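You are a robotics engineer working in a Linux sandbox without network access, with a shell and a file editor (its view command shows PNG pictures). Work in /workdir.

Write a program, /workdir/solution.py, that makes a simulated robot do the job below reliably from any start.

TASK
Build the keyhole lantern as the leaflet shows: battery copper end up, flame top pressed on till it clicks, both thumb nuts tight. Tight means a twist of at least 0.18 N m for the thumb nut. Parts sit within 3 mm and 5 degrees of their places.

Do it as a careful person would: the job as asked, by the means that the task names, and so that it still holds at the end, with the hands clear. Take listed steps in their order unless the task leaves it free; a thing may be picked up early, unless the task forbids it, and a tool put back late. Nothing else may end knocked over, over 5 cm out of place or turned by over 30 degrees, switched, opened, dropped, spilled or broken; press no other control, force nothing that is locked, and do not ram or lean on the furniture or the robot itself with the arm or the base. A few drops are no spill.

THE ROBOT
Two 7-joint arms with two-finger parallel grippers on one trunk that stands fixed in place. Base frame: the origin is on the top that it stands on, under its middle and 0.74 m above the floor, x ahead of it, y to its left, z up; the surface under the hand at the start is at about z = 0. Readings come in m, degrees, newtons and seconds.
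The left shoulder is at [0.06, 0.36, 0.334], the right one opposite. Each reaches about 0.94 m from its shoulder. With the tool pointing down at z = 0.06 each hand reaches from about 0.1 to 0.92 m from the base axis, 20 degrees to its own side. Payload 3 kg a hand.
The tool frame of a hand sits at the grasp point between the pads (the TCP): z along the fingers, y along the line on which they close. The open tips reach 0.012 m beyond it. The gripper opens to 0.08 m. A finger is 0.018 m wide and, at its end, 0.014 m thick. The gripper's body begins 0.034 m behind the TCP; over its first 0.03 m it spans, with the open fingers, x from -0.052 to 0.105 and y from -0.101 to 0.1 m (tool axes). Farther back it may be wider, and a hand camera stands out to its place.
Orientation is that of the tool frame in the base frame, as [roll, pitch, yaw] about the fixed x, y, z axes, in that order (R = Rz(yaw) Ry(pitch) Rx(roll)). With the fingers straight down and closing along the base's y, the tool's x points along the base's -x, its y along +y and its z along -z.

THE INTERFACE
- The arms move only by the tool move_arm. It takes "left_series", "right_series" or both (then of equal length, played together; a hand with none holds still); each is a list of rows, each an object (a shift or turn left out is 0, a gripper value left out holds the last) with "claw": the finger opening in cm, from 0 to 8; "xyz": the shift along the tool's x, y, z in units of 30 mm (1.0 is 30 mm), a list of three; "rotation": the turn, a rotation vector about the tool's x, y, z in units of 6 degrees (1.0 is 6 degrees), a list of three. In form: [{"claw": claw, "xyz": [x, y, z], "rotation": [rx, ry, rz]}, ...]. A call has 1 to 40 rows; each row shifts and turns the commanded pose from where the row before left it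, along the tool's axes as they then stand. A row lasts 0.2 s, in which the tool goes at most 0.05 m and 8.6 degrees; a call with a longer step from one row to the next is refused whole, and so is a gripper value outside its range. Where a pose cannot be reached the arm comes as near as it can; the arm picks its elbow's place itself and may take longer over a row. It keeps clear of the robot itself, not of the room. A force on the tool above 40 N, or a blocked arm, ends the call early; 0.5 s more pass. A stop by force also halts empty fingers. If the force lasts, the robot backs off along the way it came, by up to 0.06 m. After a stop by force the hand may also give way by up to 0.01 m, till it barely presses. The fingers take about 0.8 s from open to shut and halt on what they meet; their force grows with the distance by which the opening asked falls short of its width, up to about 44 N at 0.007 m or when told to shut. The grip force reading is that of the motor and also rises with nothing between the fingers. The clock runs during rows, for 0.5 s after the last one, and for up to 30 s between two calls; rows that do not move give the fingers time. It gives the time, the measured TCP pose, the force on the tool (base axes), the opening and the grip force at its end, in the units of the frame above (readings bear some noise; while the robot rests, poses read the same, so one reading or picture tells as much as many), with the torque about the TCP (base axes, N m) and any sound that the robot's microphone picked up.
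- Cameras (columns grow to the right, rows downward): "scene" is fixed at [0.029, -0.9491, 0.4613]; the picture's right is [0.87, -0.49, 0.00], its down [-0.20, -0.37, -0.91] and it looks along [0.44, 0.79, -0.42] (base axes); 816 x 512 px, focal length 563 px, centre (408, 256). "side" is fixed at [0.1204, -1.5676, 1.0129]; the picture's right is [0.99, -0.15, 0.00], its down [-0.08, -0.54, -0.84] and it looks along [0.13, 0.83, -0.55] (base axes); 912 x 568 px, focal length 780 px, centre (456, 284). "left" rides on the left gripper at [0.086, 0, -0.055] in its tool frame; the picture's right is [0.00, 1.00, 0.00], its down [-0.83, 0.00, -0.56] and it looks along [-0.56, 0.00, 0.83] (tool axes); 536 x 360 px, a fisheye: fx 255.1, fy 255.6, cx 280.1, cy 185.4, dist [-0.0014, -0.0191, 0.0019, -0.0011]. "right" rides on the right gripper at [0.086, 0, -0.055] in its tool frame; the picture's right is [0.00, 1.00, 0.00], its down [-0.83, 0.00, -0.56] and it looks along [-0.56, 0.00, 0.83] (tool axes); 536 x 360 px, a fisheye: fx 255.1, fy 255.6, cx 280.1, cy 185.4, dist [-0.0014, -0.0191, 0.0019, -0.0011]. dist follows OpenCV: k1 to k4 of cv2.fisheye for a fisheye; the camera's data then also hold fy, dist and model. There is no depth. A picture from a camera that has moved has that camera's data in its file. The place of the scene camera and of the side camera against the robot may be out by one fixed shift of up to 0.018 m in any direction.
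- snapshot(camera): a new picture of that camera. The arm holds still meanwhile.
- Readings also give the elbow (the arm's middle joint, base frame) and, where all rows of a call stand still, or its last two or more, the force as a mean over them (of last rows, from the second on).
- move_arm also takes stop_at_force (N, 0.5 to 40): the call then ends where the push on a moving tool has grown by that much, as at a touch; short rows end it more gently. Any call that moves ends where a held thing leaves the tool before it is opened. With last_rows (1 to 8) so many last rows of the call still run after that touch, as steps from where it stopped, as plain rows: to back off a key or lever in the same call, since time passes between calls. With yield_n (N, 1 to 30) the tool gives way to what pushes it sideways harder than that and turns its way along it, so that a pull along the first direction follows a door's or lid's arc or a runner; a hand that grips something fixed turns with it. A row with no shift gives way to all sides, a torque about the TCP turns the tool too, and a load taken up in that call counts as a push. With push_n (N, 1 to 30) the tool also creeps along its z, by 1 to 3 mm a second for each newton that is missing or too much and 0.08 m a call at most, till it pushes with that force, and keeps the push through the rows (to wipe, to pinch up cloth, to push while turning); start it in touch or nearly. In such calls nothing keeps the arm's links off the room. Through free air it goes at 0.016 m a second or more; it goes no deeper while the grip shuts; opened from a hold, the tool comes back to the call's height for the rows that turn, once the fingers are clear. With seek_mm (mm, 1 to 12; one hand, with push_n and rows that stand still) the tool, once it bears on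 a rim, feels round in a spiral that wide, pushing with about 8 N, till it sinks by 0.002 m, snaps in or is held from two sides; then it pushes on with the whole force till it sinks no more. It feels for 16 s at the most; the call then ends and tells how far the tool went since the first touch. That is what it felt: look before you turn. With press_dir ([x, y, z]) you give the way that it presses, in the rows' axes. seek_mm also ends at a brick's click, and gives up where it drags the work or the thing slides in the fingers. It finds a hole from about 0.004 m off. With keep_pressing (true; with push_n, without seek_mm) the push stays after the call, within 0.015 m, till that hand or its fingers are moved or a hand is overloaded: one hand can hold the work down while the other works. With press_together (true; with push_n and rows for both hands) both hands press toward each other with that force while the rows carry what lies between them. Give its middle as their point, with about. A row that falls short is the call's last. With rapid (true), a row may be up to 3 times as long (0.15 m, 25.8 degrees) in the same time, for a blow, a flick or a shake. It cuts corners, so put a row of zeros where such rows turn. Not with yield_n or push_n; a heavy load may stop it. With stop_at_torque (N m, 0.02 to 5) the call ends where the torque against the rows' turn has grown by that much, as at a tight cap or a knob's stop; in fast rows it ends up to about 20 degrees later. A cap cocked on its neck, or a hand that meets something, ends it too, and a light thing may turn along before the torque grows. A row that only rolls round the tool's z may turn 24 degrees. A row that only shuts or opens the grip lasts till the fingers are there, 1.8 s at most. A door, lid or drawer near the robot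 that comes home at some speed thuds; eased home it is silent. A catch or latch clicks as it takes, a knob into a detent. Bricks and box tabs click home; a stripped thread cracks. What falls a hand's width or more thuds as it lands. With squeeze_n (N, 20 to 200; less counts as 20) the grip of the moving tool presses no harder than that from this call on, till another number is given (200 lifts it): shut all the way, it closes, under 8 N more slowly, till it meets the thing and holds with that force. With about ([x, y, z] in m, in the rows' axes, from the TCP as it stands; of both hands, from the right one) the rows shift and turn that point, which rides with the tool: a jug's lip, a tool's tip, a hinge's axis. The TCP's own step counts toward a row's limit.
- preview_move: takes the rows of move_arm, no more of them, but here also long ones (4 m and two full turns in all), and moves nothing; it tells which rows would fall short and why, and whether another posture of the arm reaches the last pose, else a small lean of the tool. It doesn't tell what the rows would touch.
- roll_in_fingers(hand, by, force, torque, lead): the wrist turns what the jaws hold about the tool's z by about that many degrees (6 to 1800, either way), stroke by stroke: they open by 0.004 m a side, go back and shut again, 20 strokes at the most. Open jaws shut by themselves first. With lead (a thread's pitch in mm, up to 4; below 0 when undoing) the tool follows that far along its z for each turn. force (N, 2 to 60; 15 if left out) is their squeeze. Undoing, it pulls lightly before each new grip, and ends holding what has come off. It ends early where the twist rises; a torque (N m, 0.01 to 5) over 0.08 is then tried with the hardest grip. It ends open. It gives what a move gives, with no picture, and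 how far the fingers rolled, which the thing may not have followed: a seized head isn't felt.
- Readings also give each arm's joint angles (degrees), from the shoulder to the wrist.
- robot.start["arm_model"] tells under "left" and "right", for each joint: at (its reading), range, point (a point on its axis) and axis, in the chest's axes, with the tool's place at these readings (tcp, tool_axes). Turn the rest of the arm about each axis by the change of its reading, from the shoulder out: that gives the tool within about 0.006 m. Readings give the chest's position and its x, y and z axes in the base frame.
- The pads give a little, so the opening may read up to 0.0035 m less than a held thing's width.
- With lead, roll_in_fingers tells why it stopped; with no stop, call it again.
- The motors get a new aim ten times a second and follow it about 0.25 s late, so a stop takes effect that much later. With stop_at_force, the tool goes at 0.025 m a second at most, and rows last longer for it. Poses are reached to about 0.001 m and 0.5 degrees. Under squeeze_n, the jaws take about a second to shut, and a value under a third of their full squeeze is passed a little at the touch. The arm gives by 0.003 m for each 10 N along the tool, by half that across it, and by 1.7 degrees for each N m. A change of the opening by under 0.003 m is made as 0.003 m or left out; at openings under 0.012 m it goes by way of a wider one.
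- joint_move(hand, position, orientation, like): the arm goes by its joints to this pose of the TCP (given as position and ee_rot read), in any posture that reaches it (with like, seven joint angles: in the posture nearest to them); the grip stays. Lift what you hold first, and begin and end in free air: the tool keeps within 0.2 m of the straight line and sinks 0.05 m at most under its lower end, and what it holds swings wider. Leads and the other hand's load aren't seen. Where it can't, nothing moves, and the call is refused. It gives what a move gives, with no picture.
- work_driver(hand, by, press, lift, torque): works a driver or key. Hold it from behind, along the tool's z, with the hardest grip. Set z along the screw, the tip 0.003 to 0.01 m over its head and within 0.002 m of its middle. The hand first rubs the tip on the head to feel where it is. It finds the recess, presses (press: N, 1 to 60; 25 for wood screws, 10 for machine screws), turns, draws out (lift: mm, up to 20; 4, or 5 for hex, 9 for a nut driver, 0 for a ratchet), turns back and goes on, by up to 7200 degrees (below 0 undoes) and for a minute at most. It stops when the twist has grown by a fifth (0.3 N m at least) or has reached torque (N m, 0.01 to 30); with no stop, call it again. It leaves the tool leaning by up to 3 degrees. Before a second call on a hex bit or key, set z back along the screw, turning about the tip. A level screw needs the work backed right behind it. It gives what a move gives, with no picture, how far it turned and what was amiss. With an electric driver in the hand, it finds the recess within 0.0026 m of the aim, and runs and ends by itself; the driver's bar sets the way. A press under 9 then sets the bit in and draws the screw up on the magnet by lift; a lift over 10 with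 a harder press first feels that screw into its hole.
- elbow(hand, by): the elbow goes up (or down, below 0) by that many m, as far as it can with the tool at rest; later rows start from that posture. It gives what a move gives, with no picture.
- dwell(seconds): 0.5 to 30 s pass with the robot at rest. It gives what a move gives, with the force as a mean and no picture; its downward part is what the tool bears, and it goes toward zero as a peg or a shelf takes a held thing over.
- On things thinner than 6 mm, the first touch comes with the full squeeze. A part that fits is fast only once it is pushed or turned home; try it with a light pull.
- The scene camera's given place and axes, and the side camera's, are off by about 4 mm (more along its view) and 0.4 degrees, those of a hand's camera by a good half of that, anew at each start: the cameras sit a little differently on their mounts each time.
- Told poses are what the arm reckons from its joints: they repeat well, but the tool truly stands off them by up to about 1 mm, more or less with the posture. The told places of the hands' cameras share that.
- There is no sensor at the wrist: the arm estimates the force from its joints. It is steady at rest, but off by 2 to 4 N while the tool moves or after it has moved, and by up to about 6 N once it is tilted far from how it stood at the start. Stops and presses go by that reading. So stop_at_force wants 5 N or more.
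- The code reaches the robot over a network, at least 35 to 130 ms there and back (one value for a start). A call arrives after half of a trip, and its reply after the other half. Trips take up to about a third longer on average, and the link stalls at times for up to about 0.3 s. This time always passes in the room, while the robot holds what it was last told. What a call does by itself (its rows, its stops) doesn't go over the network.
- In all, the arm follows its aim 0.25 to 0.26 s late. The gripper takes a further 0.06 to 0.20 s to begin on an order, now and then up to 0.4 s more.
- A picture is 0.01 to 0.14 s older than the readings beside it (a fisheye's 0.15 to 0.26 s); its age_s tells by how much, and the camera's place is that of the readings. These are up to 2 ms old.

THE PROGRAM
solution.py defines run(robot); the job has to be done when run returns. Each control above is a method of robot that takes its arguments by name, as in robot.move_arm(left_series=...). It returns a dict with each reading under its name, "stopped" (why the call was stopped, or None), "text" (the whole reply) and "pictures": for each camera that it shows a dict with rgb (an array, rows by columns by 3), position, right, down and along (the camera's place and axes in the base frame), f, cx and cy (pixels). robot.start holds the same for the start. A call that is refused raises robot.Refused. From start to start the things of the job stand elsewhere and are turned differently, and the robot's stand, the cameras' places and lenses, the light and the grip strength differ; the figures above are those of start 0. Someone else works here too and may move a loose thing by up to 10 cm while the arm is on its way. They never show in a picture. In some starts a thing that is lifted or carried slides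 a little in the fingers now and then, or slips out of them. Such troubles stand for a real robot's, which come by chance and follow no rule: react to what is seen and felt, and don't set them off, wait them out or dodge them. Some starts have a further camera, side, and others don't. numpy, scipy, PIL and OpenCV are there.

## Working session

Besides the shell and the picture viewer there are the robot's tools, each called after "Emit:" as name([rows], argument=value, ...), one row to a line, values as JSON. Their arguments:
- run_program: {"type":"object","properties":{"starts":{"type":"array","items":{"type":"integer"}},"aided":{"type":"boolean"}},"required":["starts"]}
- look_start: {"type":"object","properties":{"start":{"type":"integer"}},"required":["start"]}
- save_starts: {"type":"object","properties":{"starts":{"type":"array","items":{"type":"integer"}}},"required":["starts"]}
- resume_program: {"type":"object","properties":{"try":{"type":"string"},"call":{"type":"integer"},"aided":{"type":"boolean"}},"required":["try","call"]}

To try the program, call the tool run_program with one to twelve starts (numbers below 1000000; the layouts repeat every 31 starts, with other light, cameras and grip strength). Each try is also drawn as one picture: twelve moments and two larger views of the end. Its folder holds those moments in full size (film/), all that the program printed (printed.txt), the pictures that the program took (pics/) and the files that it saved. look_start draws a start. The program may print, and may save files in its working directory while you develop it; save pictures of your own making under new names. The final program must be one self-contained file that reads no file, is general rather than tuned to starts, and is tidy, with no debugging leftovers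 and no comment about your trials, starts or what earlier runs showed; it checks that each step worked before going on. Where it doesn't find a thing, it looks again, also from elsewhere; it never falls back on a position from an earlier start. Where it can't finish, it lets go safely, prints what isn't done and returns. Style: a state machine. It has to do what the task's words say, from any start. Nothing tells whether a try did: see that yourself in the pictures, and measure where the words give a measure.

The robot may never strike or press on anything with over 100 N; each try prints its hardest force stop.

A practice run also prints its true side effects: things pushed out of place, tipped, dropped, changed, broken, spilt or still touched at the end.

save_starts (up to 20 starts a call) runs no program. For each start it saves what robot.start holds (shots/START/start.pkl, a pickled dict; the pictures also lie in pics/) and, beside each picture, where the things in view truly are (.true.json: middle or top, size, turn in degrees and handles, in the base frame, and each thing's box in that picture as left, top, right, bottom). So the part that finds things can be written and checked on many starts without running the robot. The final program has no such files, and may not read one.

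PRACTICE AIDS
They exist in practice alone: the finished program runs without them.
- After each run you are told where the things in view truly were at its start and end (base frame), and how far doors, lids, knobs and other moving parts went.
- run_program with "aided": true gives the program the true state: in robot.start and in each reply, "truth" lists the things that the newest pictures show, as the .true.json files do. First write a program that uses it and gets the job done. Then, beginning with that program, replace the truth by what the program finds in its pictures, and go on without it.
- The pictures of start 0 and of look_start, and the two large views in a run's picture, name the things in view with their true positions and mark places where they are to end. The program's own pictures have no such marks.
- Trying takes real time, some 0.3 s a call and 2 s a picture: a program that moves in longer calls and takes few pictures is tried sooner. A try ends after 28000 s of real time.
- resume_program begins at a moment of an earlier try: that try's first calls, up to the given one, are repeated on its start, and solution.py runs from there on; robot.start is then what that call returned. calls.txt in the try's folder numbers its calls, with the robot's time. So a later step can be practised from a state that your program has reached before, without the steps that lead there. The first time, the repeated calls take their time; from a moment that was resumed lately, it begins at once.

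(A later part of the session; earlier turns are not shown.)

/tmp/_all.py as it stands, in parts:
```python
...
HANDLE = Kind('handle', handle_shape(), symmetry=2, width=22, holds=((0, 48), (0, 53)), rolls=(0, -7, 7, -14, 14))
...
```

Emit:
run_program(starts=[6,0,2,14,16,24,25,26,27,18,28,29], aided=true)

```text
start 6: the program ran to its end; ended at 804 s after 427 calls; force stops 0; side effects: none; picture: runs/039_start6/film.png
truly, at the start (base frame, m): grooved post middle [0.392, 0.371, 0.084], turned -95.0 degrees; lantern panel middle [0.357, 0.234, 0.072], turned -95.0 degrees; grooved post middle [0.471, 0.364, 0.084], turned -95.0 degrees; lantern panel middle [0.398, 0.231, 0.072], turned -95.0 degrees; grooved post middle [0.386, 0.311, 0.084], turned -95.0 degrees; lantern panel middle [0.44, 0.227, 0.072], turned -95.0 degrees; grooved post middle [0.466, 0.304, 0.084], turned -95.0 degrees; lantern panel middle [0.482, 0.223, 0.072], turned -95.0 degrees; candle dish middle [0.161, 0.069, 0.008], turned 37.0 degrees; candle body middle [0.147, -0.244, 0.021], turned 149.0 degrees; battery middle [0.336, -0.227, 0.025], turned 105.0 degrees; amber tube middle [0.135, -0.02, 0.049], turned -90.0 degrees; lantern roof middle [0.462, -0.413, 0.015], turned 37.0 degrees; lantern handle middle [0.452, -0.042, 0.027], turned 96.0 degrees; flame top middle [0.208, -0.203, 0.02], turned -1.0 degrees; thumb nut middle [0.293, -0.333, 0.009], turned -82.0 degrees
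truly, at the end (base frame, m): grooved post middle [0.392, 0.371, 0.084], turned -95.0 degrees; lantern panel middle [0.357, 0.234, 0.072], turned -95.0 degrees; grooved post middle [0.471, 0.364, 0.084], turned -95.0 degrees; lantern panel middle [0.398, 0.231, 0.072], turned -95.0 degrees; grooved post middle [0.386, 0.311, 0.084], turned -95.0 degrees; lantern panel middle [0.44, 0.227, 0.072], turned -95.0 degrees; grooved post middle [0.466, 0.304, 0.084], turned -95.0 degrees; lantern panel middle [0.482, 0.223, 0.072], turned -95.0 degrees; candle dish middle [0.161, 0.069, 0.008], turned 37.0 degrees; candle body middle [0.147, -0.244, 0.021], turned 149.0 degrees; battery middle [0.336, -0.227, 0.025], turned 105.0 degrees; amber tube middle [0.135, -0.02, 0.049], turned -90.0 degrees; lantern roof middle [0.462, -0.413, 0.015], turned 37.0 degrees; lantern handle middle [0.452, -0.042, 0.027], turned 96.0 degrees; flame top middle [0.208, -0.203, 0.02], turned -1.0 degrees; thumb nut middle [0.314, 0.082, 0.18], turned -172.0 degrees
The lantern is built.

start 0: the program ran to its end; ended at 754 s after 396 calls; force stops 0; side effects: none; picture: runs/039_start0/film.png
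truly, at the start (base frame, m): grooved post middle [0.291, 0.251, 0.084], turned -77.0 degrees; lantern panel middle [0.299, 0.111, 0.072], turned -77.0 degrees; grooved post middle [0.369, 0.269, 0.084], turned -77.0 degrees; lantern panel middle [0.34, 0.12, 0.072], turned -77.0 degrees; grooved post middle [0.304, 0.193, 0.084], turned -77.0 degrees; lantern panel middle [0.381, 0.129, 0.072], turned -77.0 degrees; grooved post middle [0.382, 0.211, 0.084], turned -77.0 degrees; lantern panel middle [0.422, 0.139, 0.072], turned -77.0 degrees; candle dish middle [0.185, -0.334, 0.008], turned 38.0 degrees; candle body middle [0.404, -0.491, 0.021], turned 165.0 degrees; battery middle [0.25, -0.306, 0.025], turned -126.0 degrees; amber tube middle [0.498, -0.497, 0.049], turned -173.0 degrees; lantern roof middle [0.45, -0.313, 0.015], turned -115.0 degrees; lantern handle middle [0.416, -0.04, 0.027], turned -77.0 degrees; flame top middle [0.179, -0.09, 0.02], turned 36.0 degrees; thumb nut middle [0.477, -0.043, 0.009], turned -126.0 degrees
truly, at the end (base frame, m): grooved post middle [0.291, 0.251, 0.084], turned -77.0 degrees; lantern panel middle [0.299, 0.111, 0.072], turned -77.0 degrees; grooved post middle [0.369, 0.269, 0.084], turned -77.0 degrees; lantern panel middle [0.34, 0.12, 0.072], turned -77.0 degrees; grooved post middle [0.304, 0.193, 0.084], turned -77.0 degrees; lantern panel middle [0.381, 0.129, 0.072], turned -77.0 degrees; grooved post middle [0.382, 0.211, 0.084], turned -77.0 degrees; lantern panel middle [0.422, 0.139, 0.072], turned -77.0 degrees; candle dish middle [0.185, -0.334, 0.008], turned 38.0 degrees; candle body middle [0.404, -0.491, 0.021], turned 165.0 degrees; battery middle [0.25, -0.306, 0.025], turned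 -126.0 degrees; amber tube middle [0.498, -0.497, 0.049], turned -173.0 degrees; lantern roof middle [0.45, -0.313, 0.015], turned -115.0 degrees; lantern handle middle [0.416, -0.04, 0.027], turned -77.0 degrees; flame top middle [0.179, -0.09, 0.02], turned 36.0 degrees; thumb nut middle [0.283, -0.008, 0.18], turned 148.0 degrees
The lantern is built.

start 2: the program ran to its end; ended at 1728 s after 1151 calls; force stops 0; side effects: none; picture: runs/039_start2/film.png
truly, at the start (base frame, m): grooved post middle [0.32, 0.472, 0.084], turned -77.0 degrees; lantern panel middle [0.328, 0.331, 0.072], turned -77.0 degrees; grooved post middle [0.398, 0.489, 0.084], turned -77.0 degrees; lantern panel middle [0.369, 0.34, 0.072], turned -77.0 degrees; grooved post middle [0.333, 0.413, 0.084], turned -77.0 degrees; lantern panel middle [0.41, 0.35, 0.072], turned -77.0 degrees; grooved post middle [0.411, 0.431, 0.084], turned -77.0 degrees; lantern panel middle [0.451, 0.359, 0.072], turned -77.0 degrees; candle dish middle [0.185, 0.107, 0.008], turned -82.0 degrees; candle body middle [0.404, -0.269, 0.021], turned 47.0 degrees; battery middle [0.222, -0.124, 0.025], turned 168.0 degrees; amber tube middle [0.111, -0.143, 0.049], turned -103.0 degrees; lantern roof middle [0.439, -0.083, 0.015], turned -68.0 degrees; lantern handle middle [0.406, 0.134, 0.027], turned -87.0 degrees; flame top middle [0.501, -0.267, 0.02], turned 172.0 degrees; thumb nut middle [0.207, -0.036, 0.009], turned 1.0 degrees
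truly, at the end (base frame, m): grooved post middle [0.32, 0.472, 0.084], turned -77.0 degrees; lantern panel middle [0.328, 0.331, 0.072], turned -77.0 degrees; grooved post middle [0.398, 0.489, 0.084], turned -77.0 degrees; lantern panel middle [0.369, 0.34, 0.072], turned -77.0 degrees; grooved post middle [0.333, 0.413, 0.084], turned -77.0 degrees; lantern panel middle [0.41, 0.35, 0.072], turned -77.0 degrees; grooved post middle [0.411, 0.431, 0.084], turned -77.0 degrees; lantern panel middle [0.451, 0.359, 0.072], turned -77.0 degrees; candle dish middle [0.185, 0.107, 0.008], turned -82.0 degrees; candle body middle [0.404, -0.269, 0.021], turned 47.0 degrees; battery middle [0.222, -0.124, 0.025], turned 168.0 degrees; amber tube middle [0.111, -0.143, 0.049], turned -103.0 degrees; lantern roof middle [0.439, -0.083, 0.015], turned -68.0 degrees; lantern handle middle [0.406, 0.134, 0.027], turned -87.0 degrees; flame top middle [0.501, -0.267, 0.02], turned 172.0 degrees; thumb nut middle [0.31, 0.067, 0.181], turned -87.0 degrees
Not done: thumb nut 1, thumb nut 2

start 14: the program ran to its end; ended at 1440 s after 608 calls; force stops 0; side effects: none; picture: runs/039_start14/film.png
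truly, at the start (base frame, m): grooved post middle [0.31, 0.334, 0.084], turned -81.0 degrees; lantern panel middle [0.31, 0.193, 0.072], turned -81.0 degrees; grooved post middle [0.389, 0.347, 0.084], turned -81.0 degrees; lantern panel middle [0.352, 0.2, 0.072], turned -81.0 degrees; grooved post middle [0.32, 0.275, 0.084], turned -81.0 degrees; lantern panel middle [0.393, 0.207, 0.072], turned -81.0 degrees; grooved post middle [0.399, 0.288, 0.084], turned -81.0 degrees; lantern panel middle [0.435, 0.213, 0.072], turned -81.0 degrees; candle dish middle [0.14, 0.031, 0.008], turned 113.0 degrees; candle body middle [0.347, -0.267, 0.021], turned 153.0 degrees; battery middle [0.2, -0.346, 0.025], turned -47.0 degrees; amber tube middle [0.288, -0.396, 0.049], turned 57.0 degrees; lantern roof middle [0.468, -0.188, 0.015], turned -82.0 degrees; lantern handle middle [0.441, 0.02, 0.027], turned -95.0 degrees; flame top middle [0.425, -0.344, 0.02], turned 133.0 degrees; thumb nut middle [0.371, -0.361, 0.009], turned 175.0 degrees
truly, at the end (base frame, m): grooved post middle [0.31, 0.334, 0.084], turned -81.0 degrees; lantern panel middle [0.31, 0.193, 0.072], turned -81.0 degrees; grooved post middle [0.389, 0.347, 0.084], turned -81.0 degrees; lantern panel middle [0.352, 0.2, 0.072], turned -81.0 degrees; grooved post middle [0.32, 0.275, 0.084], turned -81.0 degrees; lantern panel middle [0.393, 0.207, 0.072], turned -81.0 degrees; grooved post middle [0.399, 0.288, 0.084], turned -81.0 degrees; lantern panel middle [0.435, 0.213, 0.072], turned -81.0 degrees; candle dish middle [0.14, 0.031, 0.008], turned 113.0 degrees; candle body middle [0.347, -0.267, 0.021], turned 153.0 degrees; battery middle [0.2, -0.346, 0.025], turned -47.0 degrees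; amber tube middle [0.288, -0.396, 0.049], turned 57.0 degrees; lantern roof middle [0.468, -0.188, 0.015], turned -82.0 degrees; lantern handle middle [0.441, 0.02, 0.027], turned -95.0 degrees; flame top middle [0.391, -0.41, 0.02], turned 133.0 degrees; thumb nut middle [0.316, -0.33, 0.009], turned -46.0 degrees
grasp: DROPPED ON PURPOSE
grasp: DROPPED ON PURPOSE
settle: the thumb nut is not where it was
align: stopped in row 7 (right hand): the held thing left the tool; the commanded pose is now the measured one
grasp: DROPPED ON PURPOSE
Not done: thumb nut 1, thumb nut 2

start 16: the program ran to its end; ended at 1548 s after 757 calls; force stops 0; side effects: none; picture: runs/039_start16/film.png
truly, at the start (base frame, m): grooved post middle [0.446, 0.397, 0.084], turned -104.0 degrees; lantern panel middle [0.391, 0.267, 0.072], turned -104.0 degrees; grooved post middle [0.524, 0.378, 0.084], turned -104.0 degrees; lantern panel middle [0.432, 0.257, 0.072], turned -104.0 degrees; grooved post middle [0.432, 0.339, 0.084], turned -104.0 degrees; lantern panel middle [0.472, 0.247, 0.072], turned -104.0 degrees; grooved post middle [0.51, 0.32, 0.084], turned -104.0 degrees; lantern panel middle [0.513, 0.237, 0.072], turned -104.0 degrees; candle dish middle [0.19, 0.055, 0.008], turned 147.0 degrees; candle body middle [0.337, -0.277, 0.021], turned 41.0 degrees; battery middle [0.137, -0.006, 0.025], turned 126.0 degrees; amber tube middle [0.246, -0.107, 0.049], turned 153.0 degrees; lantern roof middle [0.406, -0.146, 0.015], turned -101.0 degrees; lantern handle middle [0.454, 0.056, 0.027], turned 94.0 degrees; flame top middle [0.471, -0.298, 0.02], turned 73.0 degrees; thumb nut middle [0.272, -0.22, 0.009], turned 77.0 degrees
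truly, at the end (base frame, m): grooved post middle [0.446, 0.397, 0.084], turned -104.0 degrees; lantern panel middle [0.391, 0.267, 0.072], turned -104.0 degrees; grooved post middle [0.524, 0.378, 0.084], turned -104.0 degrees; lantern panel middle [0.432, 0.257, 0.072], turned -104.0 degrees; grooved post middle [0.432, 0.339, 0.084], turned -104.0 degrees; lantern panel middle [0.472, 0.247, 0.072], turned -104.0 degrees; grooved post middle [0.51, 0.32, 0.084], turned -104.0 degrees; lantern panel middle [0.513, 0.237, 0.072], turned -104.0 degrees; candle dish middle [0.19, 0.055, 0.008], turned 147.0 degrees; candle body middle [0.337, -0.277, 0.021], turned 41.0 degrees; battery middle [0.137, -0.006, 0.025], turned 126.0 degrees; amber tube middle [0.38, -0.44, 0.049], turned 101.0 degrees; lantern roof middle [0.406, -0.146, 0.015], turned -101.0 degrees; lantern handle middle [0.454, 0.056, 0.027], turned 94.0 degrees; flame top middle [0.471, -0.298, 0.02], turned 73.0 degrees; thumb nut middle [0.315, 0.016, 0.18], turned 125.0 degrees
grasp: DROPPED ON PURPOSE
grasp: DROPPED ON PURPOSE
grasp: DROPPED ON PURPOSE
The lantern is built.

start 24: the program ran to its end; ended at 1207 s after 609 calls; force stops 0; side effects: none; picture: runs/039_start24/film.png
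truly, at the start (base frame, m): grooved post middle [0.46, 0.501, 0.084], turned -101.0 degrees; lantern panel middle [0.411, 0.369, 0.072], turned -101.0 degrees; grooved post middle [0.539, 0.486, 0.084], turned -101.0 degrees; lantern panel middle [0.452, 0.361, 0.072], turned -101.0 degrees; grooved post middle [0.449, 0.443, 0.084], turned -101.0 degrees; lantern panel middle [0.493, 0.353, 0.072], turned -101.0 degrees; grooved post middle [0.527, 0.427, 0.084], turned -101.0 degrees; lantern panel middle [0.535, 0.345, 0.072], turned -101.0 degrees; candle dish middle [0.37, -0.056, 0.008], turned 24.0 degrees; candle body middle [0.187, 0.223, 0.021], turned 63.0 degrees; battery middle [0.3, 0.044, 0.025], turned 37.0 degrees; amber tube middle [0.2, 0.147, 0.049], turned -125.0 degrees; lantern roof middle [0.497, -0.189, 0.015], turned -101.0 degrees; lantern handle middle [0.48, 0.15, 0.027], turned -121.0 degrees; flame top middle [0.252, -0.186, 0.02], turned 17.0 degrees; thumb nut middle [0.092, 0.179, 0.009], turned -41.0 degrees
truly, at the end (base frame, m): grooved post middle [0.46, 0.501, 0.084], turned -101.0 degrees; lantern panel middle [0.411, 0.369, 0.072], turned -101.0 degrees; grooved post middle [0.539, 0.486, 0.084], turned -101.0 degrees; lantern panel middle [0.452, 0.361, 0.072], turned -101.0 degrees; grooved post middle [0.449, 0.443, 0.084], turned -101.0 degrees; lantern panel middle [0.493, 0.353, 0.072], turned -101.0 degrees; grooved post middle [0.527, 0.427, 0.084], turned -101.0 degrees; lantern panel middle [0.535, 0.345, 0.072], turned -101.0 degrees; candle dish middle [0.37, -0.056, 0.008], turned 24.0 degrees; candle body middle [0.4, -0.381, 0.021], turned 116.0 degrees; battery middle [0.3, 0.044, 0.025], turned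 37.0 degrees; amber tube middle [0.541, -0.4, 0.049], turned 93.0 degrees; lantern roof middle [0.497, -0.189, 0.015], turned -101.0 degrees; lantern handle middle [0.48, 0.15, 0.027], turned -121.0 degrees; flame top middle [0.252, -0.186, 0.02], turned 17.0 degrees; thumb nut middle [0.359, 0.253, 0.18], turned -117.0 degrees
grasp: DROPPED ON PURPOSE
grasp: DROPPED ON PURPOSE
grasp: DROPPED ON PURPOSE
The lantern is built.

start 25: the program ran to its end; ended at 1157 s after 477 calls; force stops 0; side effects: none; picture: runs/039_start25/film.png
truly, at the start (base frame, m): grooved post middle [0.34, 0.318, 0.084], turned -77.0 degrees; lantern panel middle [0.35, 0.178, 0.072], turned -77.0 degrees; grooved post middle [0.418, 0.337, 0.084], turned -77.0 degrees; lantern panel middle [0.39, 0.187, 0.072], turned -77.0 degrees; grooved post middle [0.354, 0.26, 0.084], turned -77.0 degrees; lantern panel middle [0.431, 0.197, 0.072], turned -77.0 degrees; grooved post middle [0.432, 0.278, 0.084], turned -77.0 degrees; lantern panel middle [0.472, 0.207, 0.072], turned -77.0 degrees; candle dish middle [0.136, -0.222, 0.008], turned 47.0 degrees; candle body middle [0.254, -0.215, 0.021], turned 161.0 degrees; battery middle [0.53, -0.239, 0.025], turned 95.0 degrees; amber tube middle [0.191, -0.391, 0.049], turned 79.0 degrees; lantern roof middle [0.472, -0.392, 0.015], turned -67.0 degrees; lantern handle middle [0.464, 0.015, 0.027], turned -70.0 degrees; flame top middle [0.361, -0.21, 0.02], turned -121.0 degrees; thumb nut middle [0.494, -0.112, 0.009], turned 128.0 degrees
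truly, at the end (base frame, m): grooved post middle [0.34, 0.318, 0.084], turned -77.0 degrees; lantern panel middle [0.35, 0.178, 0.072], turned -77.0 degrees; grooved post middle [0.418, 0.337, 0.084], turned -77.0 degrees; lantern panel middle [0.39, 0.187, 0.072], turned -77.0 degrees; grooved post middle [0.354, 0.26, 0.084], turned -77.0 degrees; lantern panel middle [0.431, 0.197, 0.072], turned -77.0 degrees; grooved post middle [0.432, 0.278, 0.084], turned -77.0 degrees; lantern panel middle [0.472, 0.207, 0.072], turned -77.0 degrees; candle dish middle [0.136, -0.222, 0.008], turned 47.0 degrees; candle body middle [0.254, -0.215, 0.021], turned 161.0 degrees; battery middle [0.53, -0.239, 0.025], turned 95.0 degrees; amber tube middle [0.191, -0.391, 0.049], turned 79.0 degrees; lantern roof middle [0.472, -0.392, 0.015], turned -67.0 degrees; lantern handle middle [0.464, 0.015, 0.027], turned -70.0 degrees; flame top middle [0.361, -0.21, 0.02], turned -121.0 degrees; thumb nut middle [0.546, -0.074, 0.013], turned -171.0 degrees
grasp: DROPPED ON PURPOSE
grasp: DROPPED ON PURPOSE
grasp: DROPPED ON PURPOSE
Not done: thumb nut 1, thumb nut 2

start 26: the program ran to its end; ended at 722 s after 455 calls; force stops 0; side effects: none; picture: runs/039_start26/film.png
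truly, at the start (base frame, m): grooved post middle [0.361, 0.37, 0.084], turned -83.0 degrees; lantern panel middle [0.356, 0.229, 0.072], turned -83.0 degrees; grooved post middle [0.44, 0.38, 0.084], turned -83.0 degrees; lantern panel middle [0.398, 0.235, 0.072], turned -83.0 degrees; grooved post middle [0.369, 0.311, 0.084], turned -83.0 degrees; lantern panel middle [0.439, 0.24, 0.072], turned -83.0 degrees; grooved post middle [0.448, 0.321, 0.084], turned -83.0 degrees; lantern panel middle [0.481, 0.245, 0.072], turned -83.0 degrees; candle dish middle [0.259, -0.146, 0.008], turned -63.0 degrees; candle body middle [0.197, 0.008, 0.021], turned 7.0 degrees; battery middle [0.318, -0.425, 0.025], turned 57.0 degrees; amber tube middle [0.124, -0.172, 0.049], turned 25.0 degrees; lantern roof middle [0.432, -0.192, 0.015], turned -6.0 degrees; lantern handle middle [0.462, 0.037, 0.027], turned -95.0 degrees; flame top middle [0.39, -0.369, 0.02], turned 74.0 degrees; thumb nut middle [0.24, -0.235, 0.009], turned -31.0 degrees
truly, at the end (base frame, m): grooved post middle [0.361, 0.37, 0.084], turned -83.0 degrees; lantern panel middle [0.356, 0.229, 0.072], turned -83.0 degrees; grooved post middle [0.44, 0.38, 0.084], turned -83.0 degrees; lantern panel middle [0.398, 0.235, 0.072], turned -83.0 degrees; grooved post middle [0.369, 0.311, 0.084], turned -83.0 degrees; lantern panel middle [0.439, 0.24, 0.072], turned -83.0 degrees; grooved post middle [0.448, 0.321, 0.084], turned -83.0 degrees; lantern panel middle [0.481, 0.245, 0.072], turned -83.0 degrees; candle dish middle [0.32, 0.014, 0.026], turned 5.0 degrees; candle body middle [0.321, 0.013, 0.043], turned 29.0 degrees; battery middle [0.321, 0.013, 0.051], turned -133.0 degrees; amber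 tube middle [0.124, -0.172, 0.049], turned 25.0 degrees; lantern roof middle [0.432, -0.192, 0.015], turned -6.0 degrees; lantern handle middle [0.462, 0.037, 0.027], turned -95.0 degrees; flame top middle [0.39, -0.369, 0.02], turned 74.0 degrees; thumb nut middle [0.24, -0.235, 0.009], turned -31.0 degrees
grasp: DROPPED ON PURPOSE
grasp: stopped in row 5 (right hand): the held thing left the tool; the commanded pose is now the measured one
grasp: DROPPED ON PURPOSE
The lantern is built.

start 27: the program ran to its end; ended at 738 s after 399 calls; force stops 0; side effects: none; picture: runs/039_start27/film.png
truly, at the start (base frame, m): grooved post middle [0.49, 0.486, 0.084], turned -105.0 degrees; lantern panel middle [0.433, 0.358, 0.072], turned -105.0 degrees; grooved post middle [0.568, 0.466, 0.084], turned -105.0 degrees; lantern panel middle [0.473, 0.347, 0.072], turned -105.0 degrees; grooved post middle [0.475, 0.428, 0.084], turned -105.0 degrees; lantern panel middle [0.514, 0.336, 0.072], turned -105.0 degrees; grooved post middle [0.552, 0.408, 0.084], turned -105.0 degrees; lantern panel middle [0.555, 0.326, 0.072], turned -105.0 degrees; candle dish middle [0.289, 0.006, 0.008], turned -1.0 degrees; candle body middle [0.294, -0.128, 0.021], turned 155.0 degrees; battery middle [0.295, -0.194, 0.025], turned -132.0 degrees; amber tube middle [0.191, 0.089, 0.049], turned 127.0 degrees; lantern roof middle [0.412, -0.114, 0.015], turned -99.0 degrees; lantern handle middle [0.495, 0.11, 0.027], turned -106.0 degrees; flame top middle [0.101, -0.031, 0.02], turned 87.0 degrees; thumb nut middle [0.232, -0.103, 0.009], turned -70.0 degrees
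truly, at the end (base frame, m): grooved post middle [0.49, 0.486, 0.084], turned -105.0 degrees; lantern panel middle [0.433, 0.358, 0.072], turned -105.0 degrees; grooved post middle [0.568, 0.466, 0.084], turned -105.0 degrees; lantern panel middle [0.473, 0.347, 0.072], turned -105.0 degrees; grooved post middle [0.475, 0.428, 0.084], turned -105.0 degrees; lantern panel middle [0.514, 0.336, 0.072], turned -105.0 degrees; grooved post middle [0.552, 0.408, 0.084], turned -105.0 degrees; lantern panel middle [0.555, 0.326, 0.072], turned -105.0 degrees; candle dish middle [0.342, 0.145, 0.026], turned 131.0 degrees; candle body middle [0.342, 0.145, 0.043], turned -110.0 degrees; battery middle [0.341, 0.145, 0.051], turned 120.0 degrees; amber tube middle [0.191, 0.089, 0.049], turned 127.0 degrees; lantern roof middle [0.412, -0.114, 0.015], turned -99.0 degrees; lantern handle middle [0.495, 0.11, 0.027], turned -106.0 degrees; flame top middle [0.101, -0.031, 0.02], turned 87.0 degrees; thumb nut middle [0.232, -0.103, 0.009], turned -70.0 degrees
grasp: DROPPED ON PURPOSE
grasp: DROPPED ON PURPOSE
The lantern is built.

start 18: the program ran to its end; ended at 871 s after 517 calls; force stops 0; side effects: none; picture: runs/039_start18/film.png
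truly, at the start (base frame, m): grooved post middle [0.275, 0.279, 0.084], turned -77.0 degrees; lantern panel middle [0.284, 0.139, 0.072], turned -77.0 degrees; grooved post middle [0.353, 0.297, 0.084], turned -77.0 degrees; lantern panel middle [0.325, 0.148, 0.072], turned -77.0 degrees; grooved post middle [0.288, 0.221, 0.084], turned -77.0 degrees; lantern panel middle [0.366, 0.158, 0.072], turned -77.0 degrees; grooved post middle [0.366, 0.239, 0.084], turned -77.0 degrees; lantern panel middle [0.406, 0.167, 0.072], turned -77.0 degrees; candle dish middle [0.324, -0.428, 0.008], turned 0.0 degrees; candle body middle [0.368, -0.521, 0.021], turned 16.0 degrees; battery middle [0.262, -0.257, 0.025], turned -85.0 degrees; amber tube middle [0.576, -0.358, 0.049], turned -109.0 degrees; lantern roof middle [0.398, -0.272, 0.015], turned -173.0 degrees; lantern handle middle [0.385, -0.041, 0.027], turned -74.0 degrees; flame top middle [0.139, -0.482, 0.02], turned 91.0 degrees; thumb nut middle [0.105, -0.2, 0.009], turned 105.0 degrees
truly, at the end (base frame, m): grooved post middle [0.275, 0.279, 0.084], turned -77.0 degrees; lantern panel middle [0.284, 0.139, 0.072], turned -77.0 degrees; grooved post middle [0.353, 0.297, 0.084], turned -77.0 degrees; lantern panel middle [0.325, 0.148, 0.072], turned -77.0 degrees; grooved post middle [0.288, 0.221, 0.084], turned -77.0 degrees; lantern panel middle [0.366, 0.158, 0.072], turned -77.0 degrees; grooved post middle [0.366, 0.239, 0.084], turned -77.0 degrees; lantern panel middle [0.406, 0.167, 0.072], turned -77.0 degrees; candle dish middle [0.273, -0.075, 0.026], turned -96.0 degrees; candle body middle [0.273, -0.075, 0.043], turned 138.0 degrees; battery middle [0.273, -0.075, 0.051], turned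 95.0 degrees; amber tube middle [0.576, -0.358, 0.049], turned -109.0 degrees; lantern roof middle [0.398, -0.272, 0.015], turned -173.0 degrees; lantern handle middle [0.385, -0.041, 0.027], turned -74.0 degrees; flame top middle [0.139, -0.482, 0.02], turned 91.0 degrees; thumb nut middle [0.105, -0.2, 0.009], turned 105.0 degrees
grasp: DROPPED ON PURPOSE
grasp: the left arm touched something
settle: the battery is not where it was
grasp: DROPPED ON PURPOSE
The lantern is built.

start 28: the program ran to its end; ended at 776 s after 451 calls; force stops 0; side effects: none; picture: runs/039_start28/film.png
truly, at the start (base frame, m): grooved post middle [0.316, 0.509, 0.084], turned -84.0 degrees; lantern panel middle [0.309, 0.368, 0.072], turned -84.0 degrees; grooved post middle [0.396, 0.518, 0.084], turned -84.0 degrees; lantern panel middle [0.351, 0.373, 0.072], turned -84.0 degrees; grooved post middle [0.323, 0.449, 0.084], turned -84.0 degrees; lantern panel middle [0.392, 0.378, 0.072], turned -84.0 degrees; grooved post middle [0.402, 0.458, 0.084], turned -84.0 degrees; lantern panel middle [0.434, 0.382, 0.072], turned -84.0 degrees; candle dish middle [0.021, -0.156, 0.008], turned 151.0 degrees; candle body middle [0.302, -0.359, 0.021], turned -62.0 degrees; battery middle [0.182, 0.1, 0.025], turned 1.0 degrees; amber tube middle [0.276, -0.023, 0.049], turned 147.0 degrees; lantern roof middle [0.49, -0.217, 0.015], turned -87.0 degrees; lantern handle middle [0.408, 0.166, 0.027], turned 106.0 degrees; flame top middle [0.18, -0.014, 0.02], turned -97.0 degrees; thumb nut middle [0.354, -0.037, 0.009], turned 137.0 degrees
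truly, at the end (base frame, m): grooved post middle [0.253, 0.102, 0.08], turned 5.0 degrees; lantern panel middle [0.309, 0.368, 0.072], turned -84.0 degrees; grooved post middle [0.346, 0.111, 0.08], turned 95.0 degrees; lantern panel middle [0.351, 0.373, 0.072], turned -84.0 degrees; grooved post middle [0.244, 0.196, 0.08], turned -85.0 degrees; lantern panel middle [0.392, 0.378, 0.072], turned -84.0 degrees; grooved post middle [0.338, 0.205, 0.08], turned -175.0 degrees; lantern panel middle [0.434, 0.382, 0.072], turned -84.0 degrees; candle dish middle [0.021, -0.156, 0.008], turned 151.0 degrees; candle body middle [0.302, -0.359, 0.021], turned -62.0 degrees; battery middle [0.182, 0.1, 0.025], turned 1.0 degrees; amber tube middle [0.276, -0.023, 0.049], turned 147.0 degrees; lantern roof middle [0.49, -0.217, 0.015], turned -87.0 degrees; lantern handle middle [0.41, 0.193, 0.011], turned 96.0 degrees; flame top middle [0.18, -0.014, 0.02], turned -97.0 degrees; thumb nut middle [0.354, -0.037, 0.009], turned 137.0 degrees
grasp: DROPPED ON PURPOSE
grasp: DROPPED ON PURPOSE
grasp: DROPPED ON PURPOSE
grasp: DROPPED ON PURPOSE
grasp: stopped in row 9 (left hand): the held thing left the tool; the commanded pose is now the measured one
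The lantern is built.

start 29: the program ran to its end; ended at 1340 s after 791 calls; force stops 0; side effects: none; picture: runs/039_start29/film.png
truly, at the start (base frame, m): grooved post middle [0.446, 0.457, 0.084], turned -104.0 degrees; lantern panel middle [0.39, 0.327, 0.072], turned -104.0 degrees; grooved post middle [0.524, 0.437, 0.084], turned -104.0 degrees; lantern panel middle [0.431, 0.317, 0.072], turned -104.0 degrees; grooved post middle [0.432, 0.398, 0.084], turned -104.0 degrees; lantern panel middle [0.472, 0.307, 0.072], turned -104.0 degrees; grooved post middle [0.509, 0.379, 0.084], turned -104.0 degrees; lantern panel middle [0.512, 0.297, 0.072], turned -104.0 degrees; candle dish middle [0.11, -0.106, 0.008], turned 114.0 degrees; candle body middle [0.02, -0.231, 0.021], turned -63.0 degrees; battery middle [0.361, -0.344, 0.025], turned 158.0 degrees; amber tube middle [0.165, 0.095, 0.049], turned 17.0 degrees; lantern roof middle [0.4, -0.166, 0.015], turned -99.0 degrees; lantern handle middle [0.28, -0.148, 0.027], turned 74.0 degrees; flame top middle [0.396, -0.425, 0.02], turned 154.0 degrees; thumb nut middle [0.181, 0.0, 0.009], turned 128.0 degrees
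truly, at the end (base frame, m): grooved post middle [0.446, 0.457, 0.084], turned -104.0 degrees; lantern panel middle [0.39, 0.327, 0.072], turned -104.0 degrees; grooved post middle [0.524, 0.437, 0.084], turned -104.0 degrees; lantern panel middle [0.431, 0.317, 0.072], turned -104.0 degrees; grooved post middle [0.432, 0.398, 0.084], turned -104.0 degrees; lantern panel middle [0.472, 0.307, 0.072], turned -104.0 degrees; grooved post middle [0.509, 0.379, 0.084], turned -104.0 degrees; lantern panel middle [0.512, 0.297, 0.072], turned -104.0 degrees; candle dish middle [0.305, 0.075, 0.026], turned 75.0 degrees; battery middle [0.305, 0.076, 0.051], turned -150.0 degrees; amber tube middle [0.304, 0.074, 0.077], turned 93.0 degrees; lantern roof middle [0.4, -0.166, 0.015], turned -99.0 degrees; lantern handle middle [0.28, -0.148, 0.027], turned 74.0 degrees; flame top middle [0.305, 0.075, 0.084], turned 174.0 degrees; thumb nut middle [0.181, 0.0, 0.009], turned 128.0 degrees; thumb nut middle [0.19, -0.104, 0.009], turned 61.0 degrees
approach: the candle body is not where it was
grasp: DROPPED ON PURPOSE
grasp: DROPPED ON PURPOSE
settle: the flame top is not where it was
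grasp: DROPPED ON PURPOSE
grasp: DROPPED ON PURPOSE
grasp: DROPPED ON PURPOSE
The lantern is built.
```

```bash
cd /workdir
for s in 6 0; do echo "== $s"; grep TEST runs/039_start$s/log.txt | head -1 | cut -c1-400; grep -E "TEST [sw]" runs/039_start$s/log.txt | sed -E 's/.*TEST //; s/, \[.*//' | tr '\n' ';'; echo; done; grep -E "plan |TROUBLE|stance|inspected|located" runs/039_start2/log.txt | sed -E 's/ +/ /g' | cut -c1-150 | head -12; tail -5 runs/039_start2/log.txt | cut -c1-150
```

```text
== 6
[259 474s]    TEST {'name': 'thumb nut', 'centre': [0.313, 0.083, 0.18], 'size': [0.026, 0.026, 0.017], 'yaw': -172.0, 'tilt': 0, 'foot_top_z': [0.172, 0.189]}
squeeze 20 16.0 (-172.0;squeeze 20 17.8 (-172.0;squeeze 24 24.1 (-172.0;squeeze 24 24.2 (-172.0;squeeze 28 27.8 (-172.0;squeeze 28 28.2 (-172.0;squeeze 34 28.0 (-172.0;squeeze 34 27.5 (-172.0;squeeze 200 27.5 (-172.0;squeeze 200 28.0 (-172.0;wrench 0.14 True (-171.0;wrench 0.18 True (-172.0;wrench 0.22 True (-172.0;wrench 0.26 True (-172.0;wrench 0.3 True (-172.0;wrench 0.36 False (-172.0;squeeze 20 16.1 (-172.0;squeeze 20 16.5 (-172.0;squeeze 24 22.6 (-172.0;squeeze 24 22.6 (-172.0;squeeze 28 28.4 (-172.0;squeeze 28 27.2 (-172.0;squeeze 34 28.0 (-172.0;squeeze 34 28.3 (-172.0;squeeze 200 27.9 (-172.0;squeeze 200 27.6 (-172.0;wrench 0.14 True (-172.0;wrench 0.18 True (-172.0;wrench 0.22 True (-172.0;wrench 0.26 True (-172.0;wrench 0.3 True (-172.0;wrench 0.36 False (-172.0;
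== 0
[226 414s]    TEST {'name': 'thumb nut', 'centre': [0.283, -0.008, 0.18], 'size': [0.026, 0.026, 0.017], 'yaw': 148.0, 'tilt': 0, 'foot_top_z': [0.172, 0.189]}
squeeze 20 18.2 (148.0;squeeze 20 18.9 (148.0;squeeze 24 22.9 (148.0;squeeze 24 23.0 (148.0;squeeze 28 22.9 (148.0;squeeze 28 26.1 (148.0;squeeze 34 31.1 (148.0;squeeze 34 30.8 (148.0;squeeze 200 43.8 (148.0;squeeze 200 44.4 (148.0;wrench 0.14 True (148.0;wrench 0.18 True (148.0;wrench 0.22 True (148.0;wrench 0.26 True (148.0;wrench 0.3 True (148.0;wrench 0.36 False (148.0;squeeze 20 18.6 (148.0;squeeze 20 18.7 (148.0;squeeze 24 22.5 (148.0;squeeze 24 21.9 (148.0;squeeze 28 23.4 (148.0;squeeze 28 23.6 (148.0;squeeze 34 28.7 (148.0;squeeze 34 28.9 (148.0;squeeze 200 43.6 (148.0;squeeze 200 44.1 (148.0;wrench 0.14 True (148.0;wrench 0.18 True (148.0;wrench 0.22 True (148.0;wrench 0.26 True (148.0;wrench 0.3 True (148.0;wrench 0.36 False (148.0;
[42 54s] plan thumb nut 1 right (206.8,-36.3,14.7) yaw -37.5 lean 180.0 0.7
[48 91s] located [ 1.09 -0.34 -0.03 0. 0. -0. ] 0.73 TRUE-est [ 0.8 -0.6 1.2] yaw -141.5 tilt 0 z [0.0, 0.017]
[52 96s] located [ 0.03 0.02 -0.01 0. 0. -0. ] 0.74 TRUE-est [ 0.9 -0.6 1.2] yaw -141.5 tilt 0 z [0.0, 0.017]
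[122 216s] plan thumb nut left (275.4,-293.2,16.8) yaw 75.0 lean 165.0 10.4
[132 243s] located [-0. 0.14 0.19 -0. -0. 0. ] 0.83 TRUE-est [ 34.4 360.2 172.8] yaw 18.0 tilt 0 z [0.173, 0.19]
[136 248s] located [-0.39 0.02 0.41 0. -0. 0. ] 0.85 TRUE-est [ 34.3 359.9 172.4] yaw 18.0 tilt 0 z [0.173, 0.19]
[156 274s] located [ 0.74 -0.13 0.15 -0. 0. 0. ] 0.62 TRUE-est [-230.6 -512.5 172.7] yaw -57.0 tilt 0 z [0.173, 0.19]
[157 277s] plan thumb nut left (540.6,579.5,15.1) yaw 172.5 lean 180.0 9.4
[163 290s] located [-0.54 0.54 -0.04 0. -0. 0. ] 0.66 TRUE-est [-230.1 -513.1 172.7] yaw -79.5 tilt 0 z [0.173, 0.19]
[167 295s] located [-0.23 -0.07 0.38 0. 0. 0. ] 0.71 TRUE-est [-229.9 -513.1 172.4] yaw -79.5 tilt 0 z [0.173, 0.19]
[185 315s] located [-0.04 -0.24 0.04 -0. 0. 0. ] 0.63 TRUE-est [-230. -512.8 172.8] yaw -87.0 tilt 0 z [0.173, 0.19]
[186 318s] plan thumb nut left (540.0,579.8,15.0) yaw 172.5 lean 180.0 9.4
[1147 1721s] SETTLE thumb nut
[1149 1722s]    located [ 0.05 -0.59 -0.04 -0.    0.    0.  ] 0.64 TRUE-est [-230.1 -512.4  172.9] yaw -87.0 tilt 0 z [0.173, 0.19]
[1150 1726s] CHOOSE thumb nut
[1150 1726s] FINISH thumb nut
[1150 1726s]    route 1 1.2
```

```bash
cd /workdir && wc -l src/*.py && ls runs | tail -20
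```

```text
# NOTES (dev)
Leaflet: 1 base(fixed by cleats, 2 rods) 2 dish 3 body 4 battery 5 flame top 6 tube 7 posts x4 8 panels x4 9 roof 10 handle 11 nuts x2
shots/N = saved starts 0..30 (truth capped to 16 things; base not listed). start 17: battery lies on its side. Wooden block with hole + red tray are spare things.
dev/mont.py out cols scale files... ; dev/truth.py things(s)
Rough dims (mm): base 190x140x18, sockets ~19 sq at +-47.5, recess D61, rods at +-78.5 top z 177; posts grooves 9x5 on local +x,+y; roof holes D8 at +-78.5, knob 44x44
Hand cam told mount: (0.0856,0,-0.0545) in tool, tilt 34.25deg; true mount off ~2mm. dev/cam0.py = Cam(path), plane(), tri()
Right arm can't point straight down within ~0.25 of its shoulder at low z (elbow limit 174).
Motion: commanded pose persists across calls (rows accumulate); stick-slip ~1mm/0.3deg. preview_move text: "every row is in reach" or "... would fall short". Pads flat.
Hand (tool frame): pad z +12..-7, x+-9, y w/2..w/2+14.5; finger root z -24..-34 y to w/2+26; body z -34..-112 x+-20..30 y+-102; box x -52..-30 z -47..-83 y+-15; camera x74..112 z-50..-85; link7 r45 z<-110, pilot along y to 90; link6 lowest 156 above TCP; link5 on +axis6 side
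Stand at origin: r50 z0-50, plate x -120..85 y+-28 z 95..120, pole slants to -x.
Code: src/*.py concatenated by build.sh into solution.py
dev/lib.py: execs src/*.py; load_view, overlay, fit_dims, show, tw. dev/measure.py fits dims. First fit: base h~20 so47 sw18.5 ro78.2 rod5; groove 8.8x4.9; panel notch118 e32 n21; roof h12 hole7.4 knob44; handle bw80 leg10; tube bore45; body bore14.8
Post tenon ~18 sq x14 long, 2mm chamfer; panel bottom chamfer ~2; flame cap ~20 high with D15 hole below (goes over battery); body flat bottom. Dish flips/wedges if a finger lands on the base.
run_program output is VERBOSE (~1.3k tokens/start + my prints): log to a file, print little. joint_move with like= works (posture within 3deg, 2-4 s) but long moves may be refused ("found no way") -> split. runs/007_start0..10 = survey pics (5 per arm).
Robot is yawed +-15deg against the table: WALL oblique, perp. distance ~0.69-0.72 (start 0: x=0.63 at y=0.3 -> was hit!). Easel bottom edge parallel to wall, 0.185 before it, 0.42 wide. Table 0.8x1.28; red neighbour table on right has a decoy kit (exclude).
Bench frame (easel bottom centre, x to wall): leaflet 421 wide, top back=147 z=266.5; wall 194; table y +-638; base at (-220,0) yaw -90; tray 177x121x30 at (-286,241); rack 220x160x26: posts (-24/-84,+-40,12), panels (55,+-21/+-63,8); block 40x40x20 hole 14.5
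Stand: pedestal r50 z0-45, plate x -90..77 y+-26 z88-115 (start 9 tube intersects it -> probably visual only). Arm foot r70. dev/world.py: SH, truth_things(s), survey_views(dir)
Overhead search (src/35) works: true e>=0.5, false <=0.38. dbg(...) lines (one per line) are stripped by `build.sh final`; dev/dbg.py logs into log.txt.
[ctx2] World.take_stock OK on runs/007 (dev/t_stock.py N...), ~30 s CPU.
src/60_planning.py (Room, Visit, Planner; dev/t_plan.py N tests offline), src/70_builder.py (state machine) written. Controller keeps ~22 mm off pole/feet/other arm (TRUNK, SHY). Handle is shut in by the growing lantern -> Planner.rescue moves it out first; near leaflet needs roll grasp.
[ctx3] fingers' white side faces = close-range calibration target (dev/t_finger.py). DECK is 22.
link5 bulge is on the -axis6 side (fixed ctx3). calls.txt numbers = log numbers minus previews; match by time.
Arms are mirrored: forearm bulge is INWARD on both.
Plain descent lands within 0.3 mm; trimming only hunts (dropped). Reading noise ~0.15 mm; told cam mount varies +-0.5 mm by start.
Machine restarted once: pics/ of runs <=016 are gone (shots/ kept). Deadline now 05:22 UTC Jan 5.
SLIP seen (run 017 start 6): post slid 4.7 mm down during carry. dev/edit.py: sub(), between(). dev/looks.py: load_looks(run), crop, refit.
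   280 src/10_geometry.py
   164 src/20_shapes.py
   133 src/25_kit.py
   280 src/30_vision.py
    86 src/35_search.py
   235 src/38_world.py
   223 src/40_arms.py
   390 src/60_planning.py
   506 src/70_builder.py
  2297 total
038_start19
038_start2
038_start20
038_start21
038_start22
038_start23
038_start3
038_start6
039_start0
039_start14
039_start16
039_start18
039_start2
039_start24
039_start25
039_start26
039_start27
039_start28
039_start29
039_start6
```

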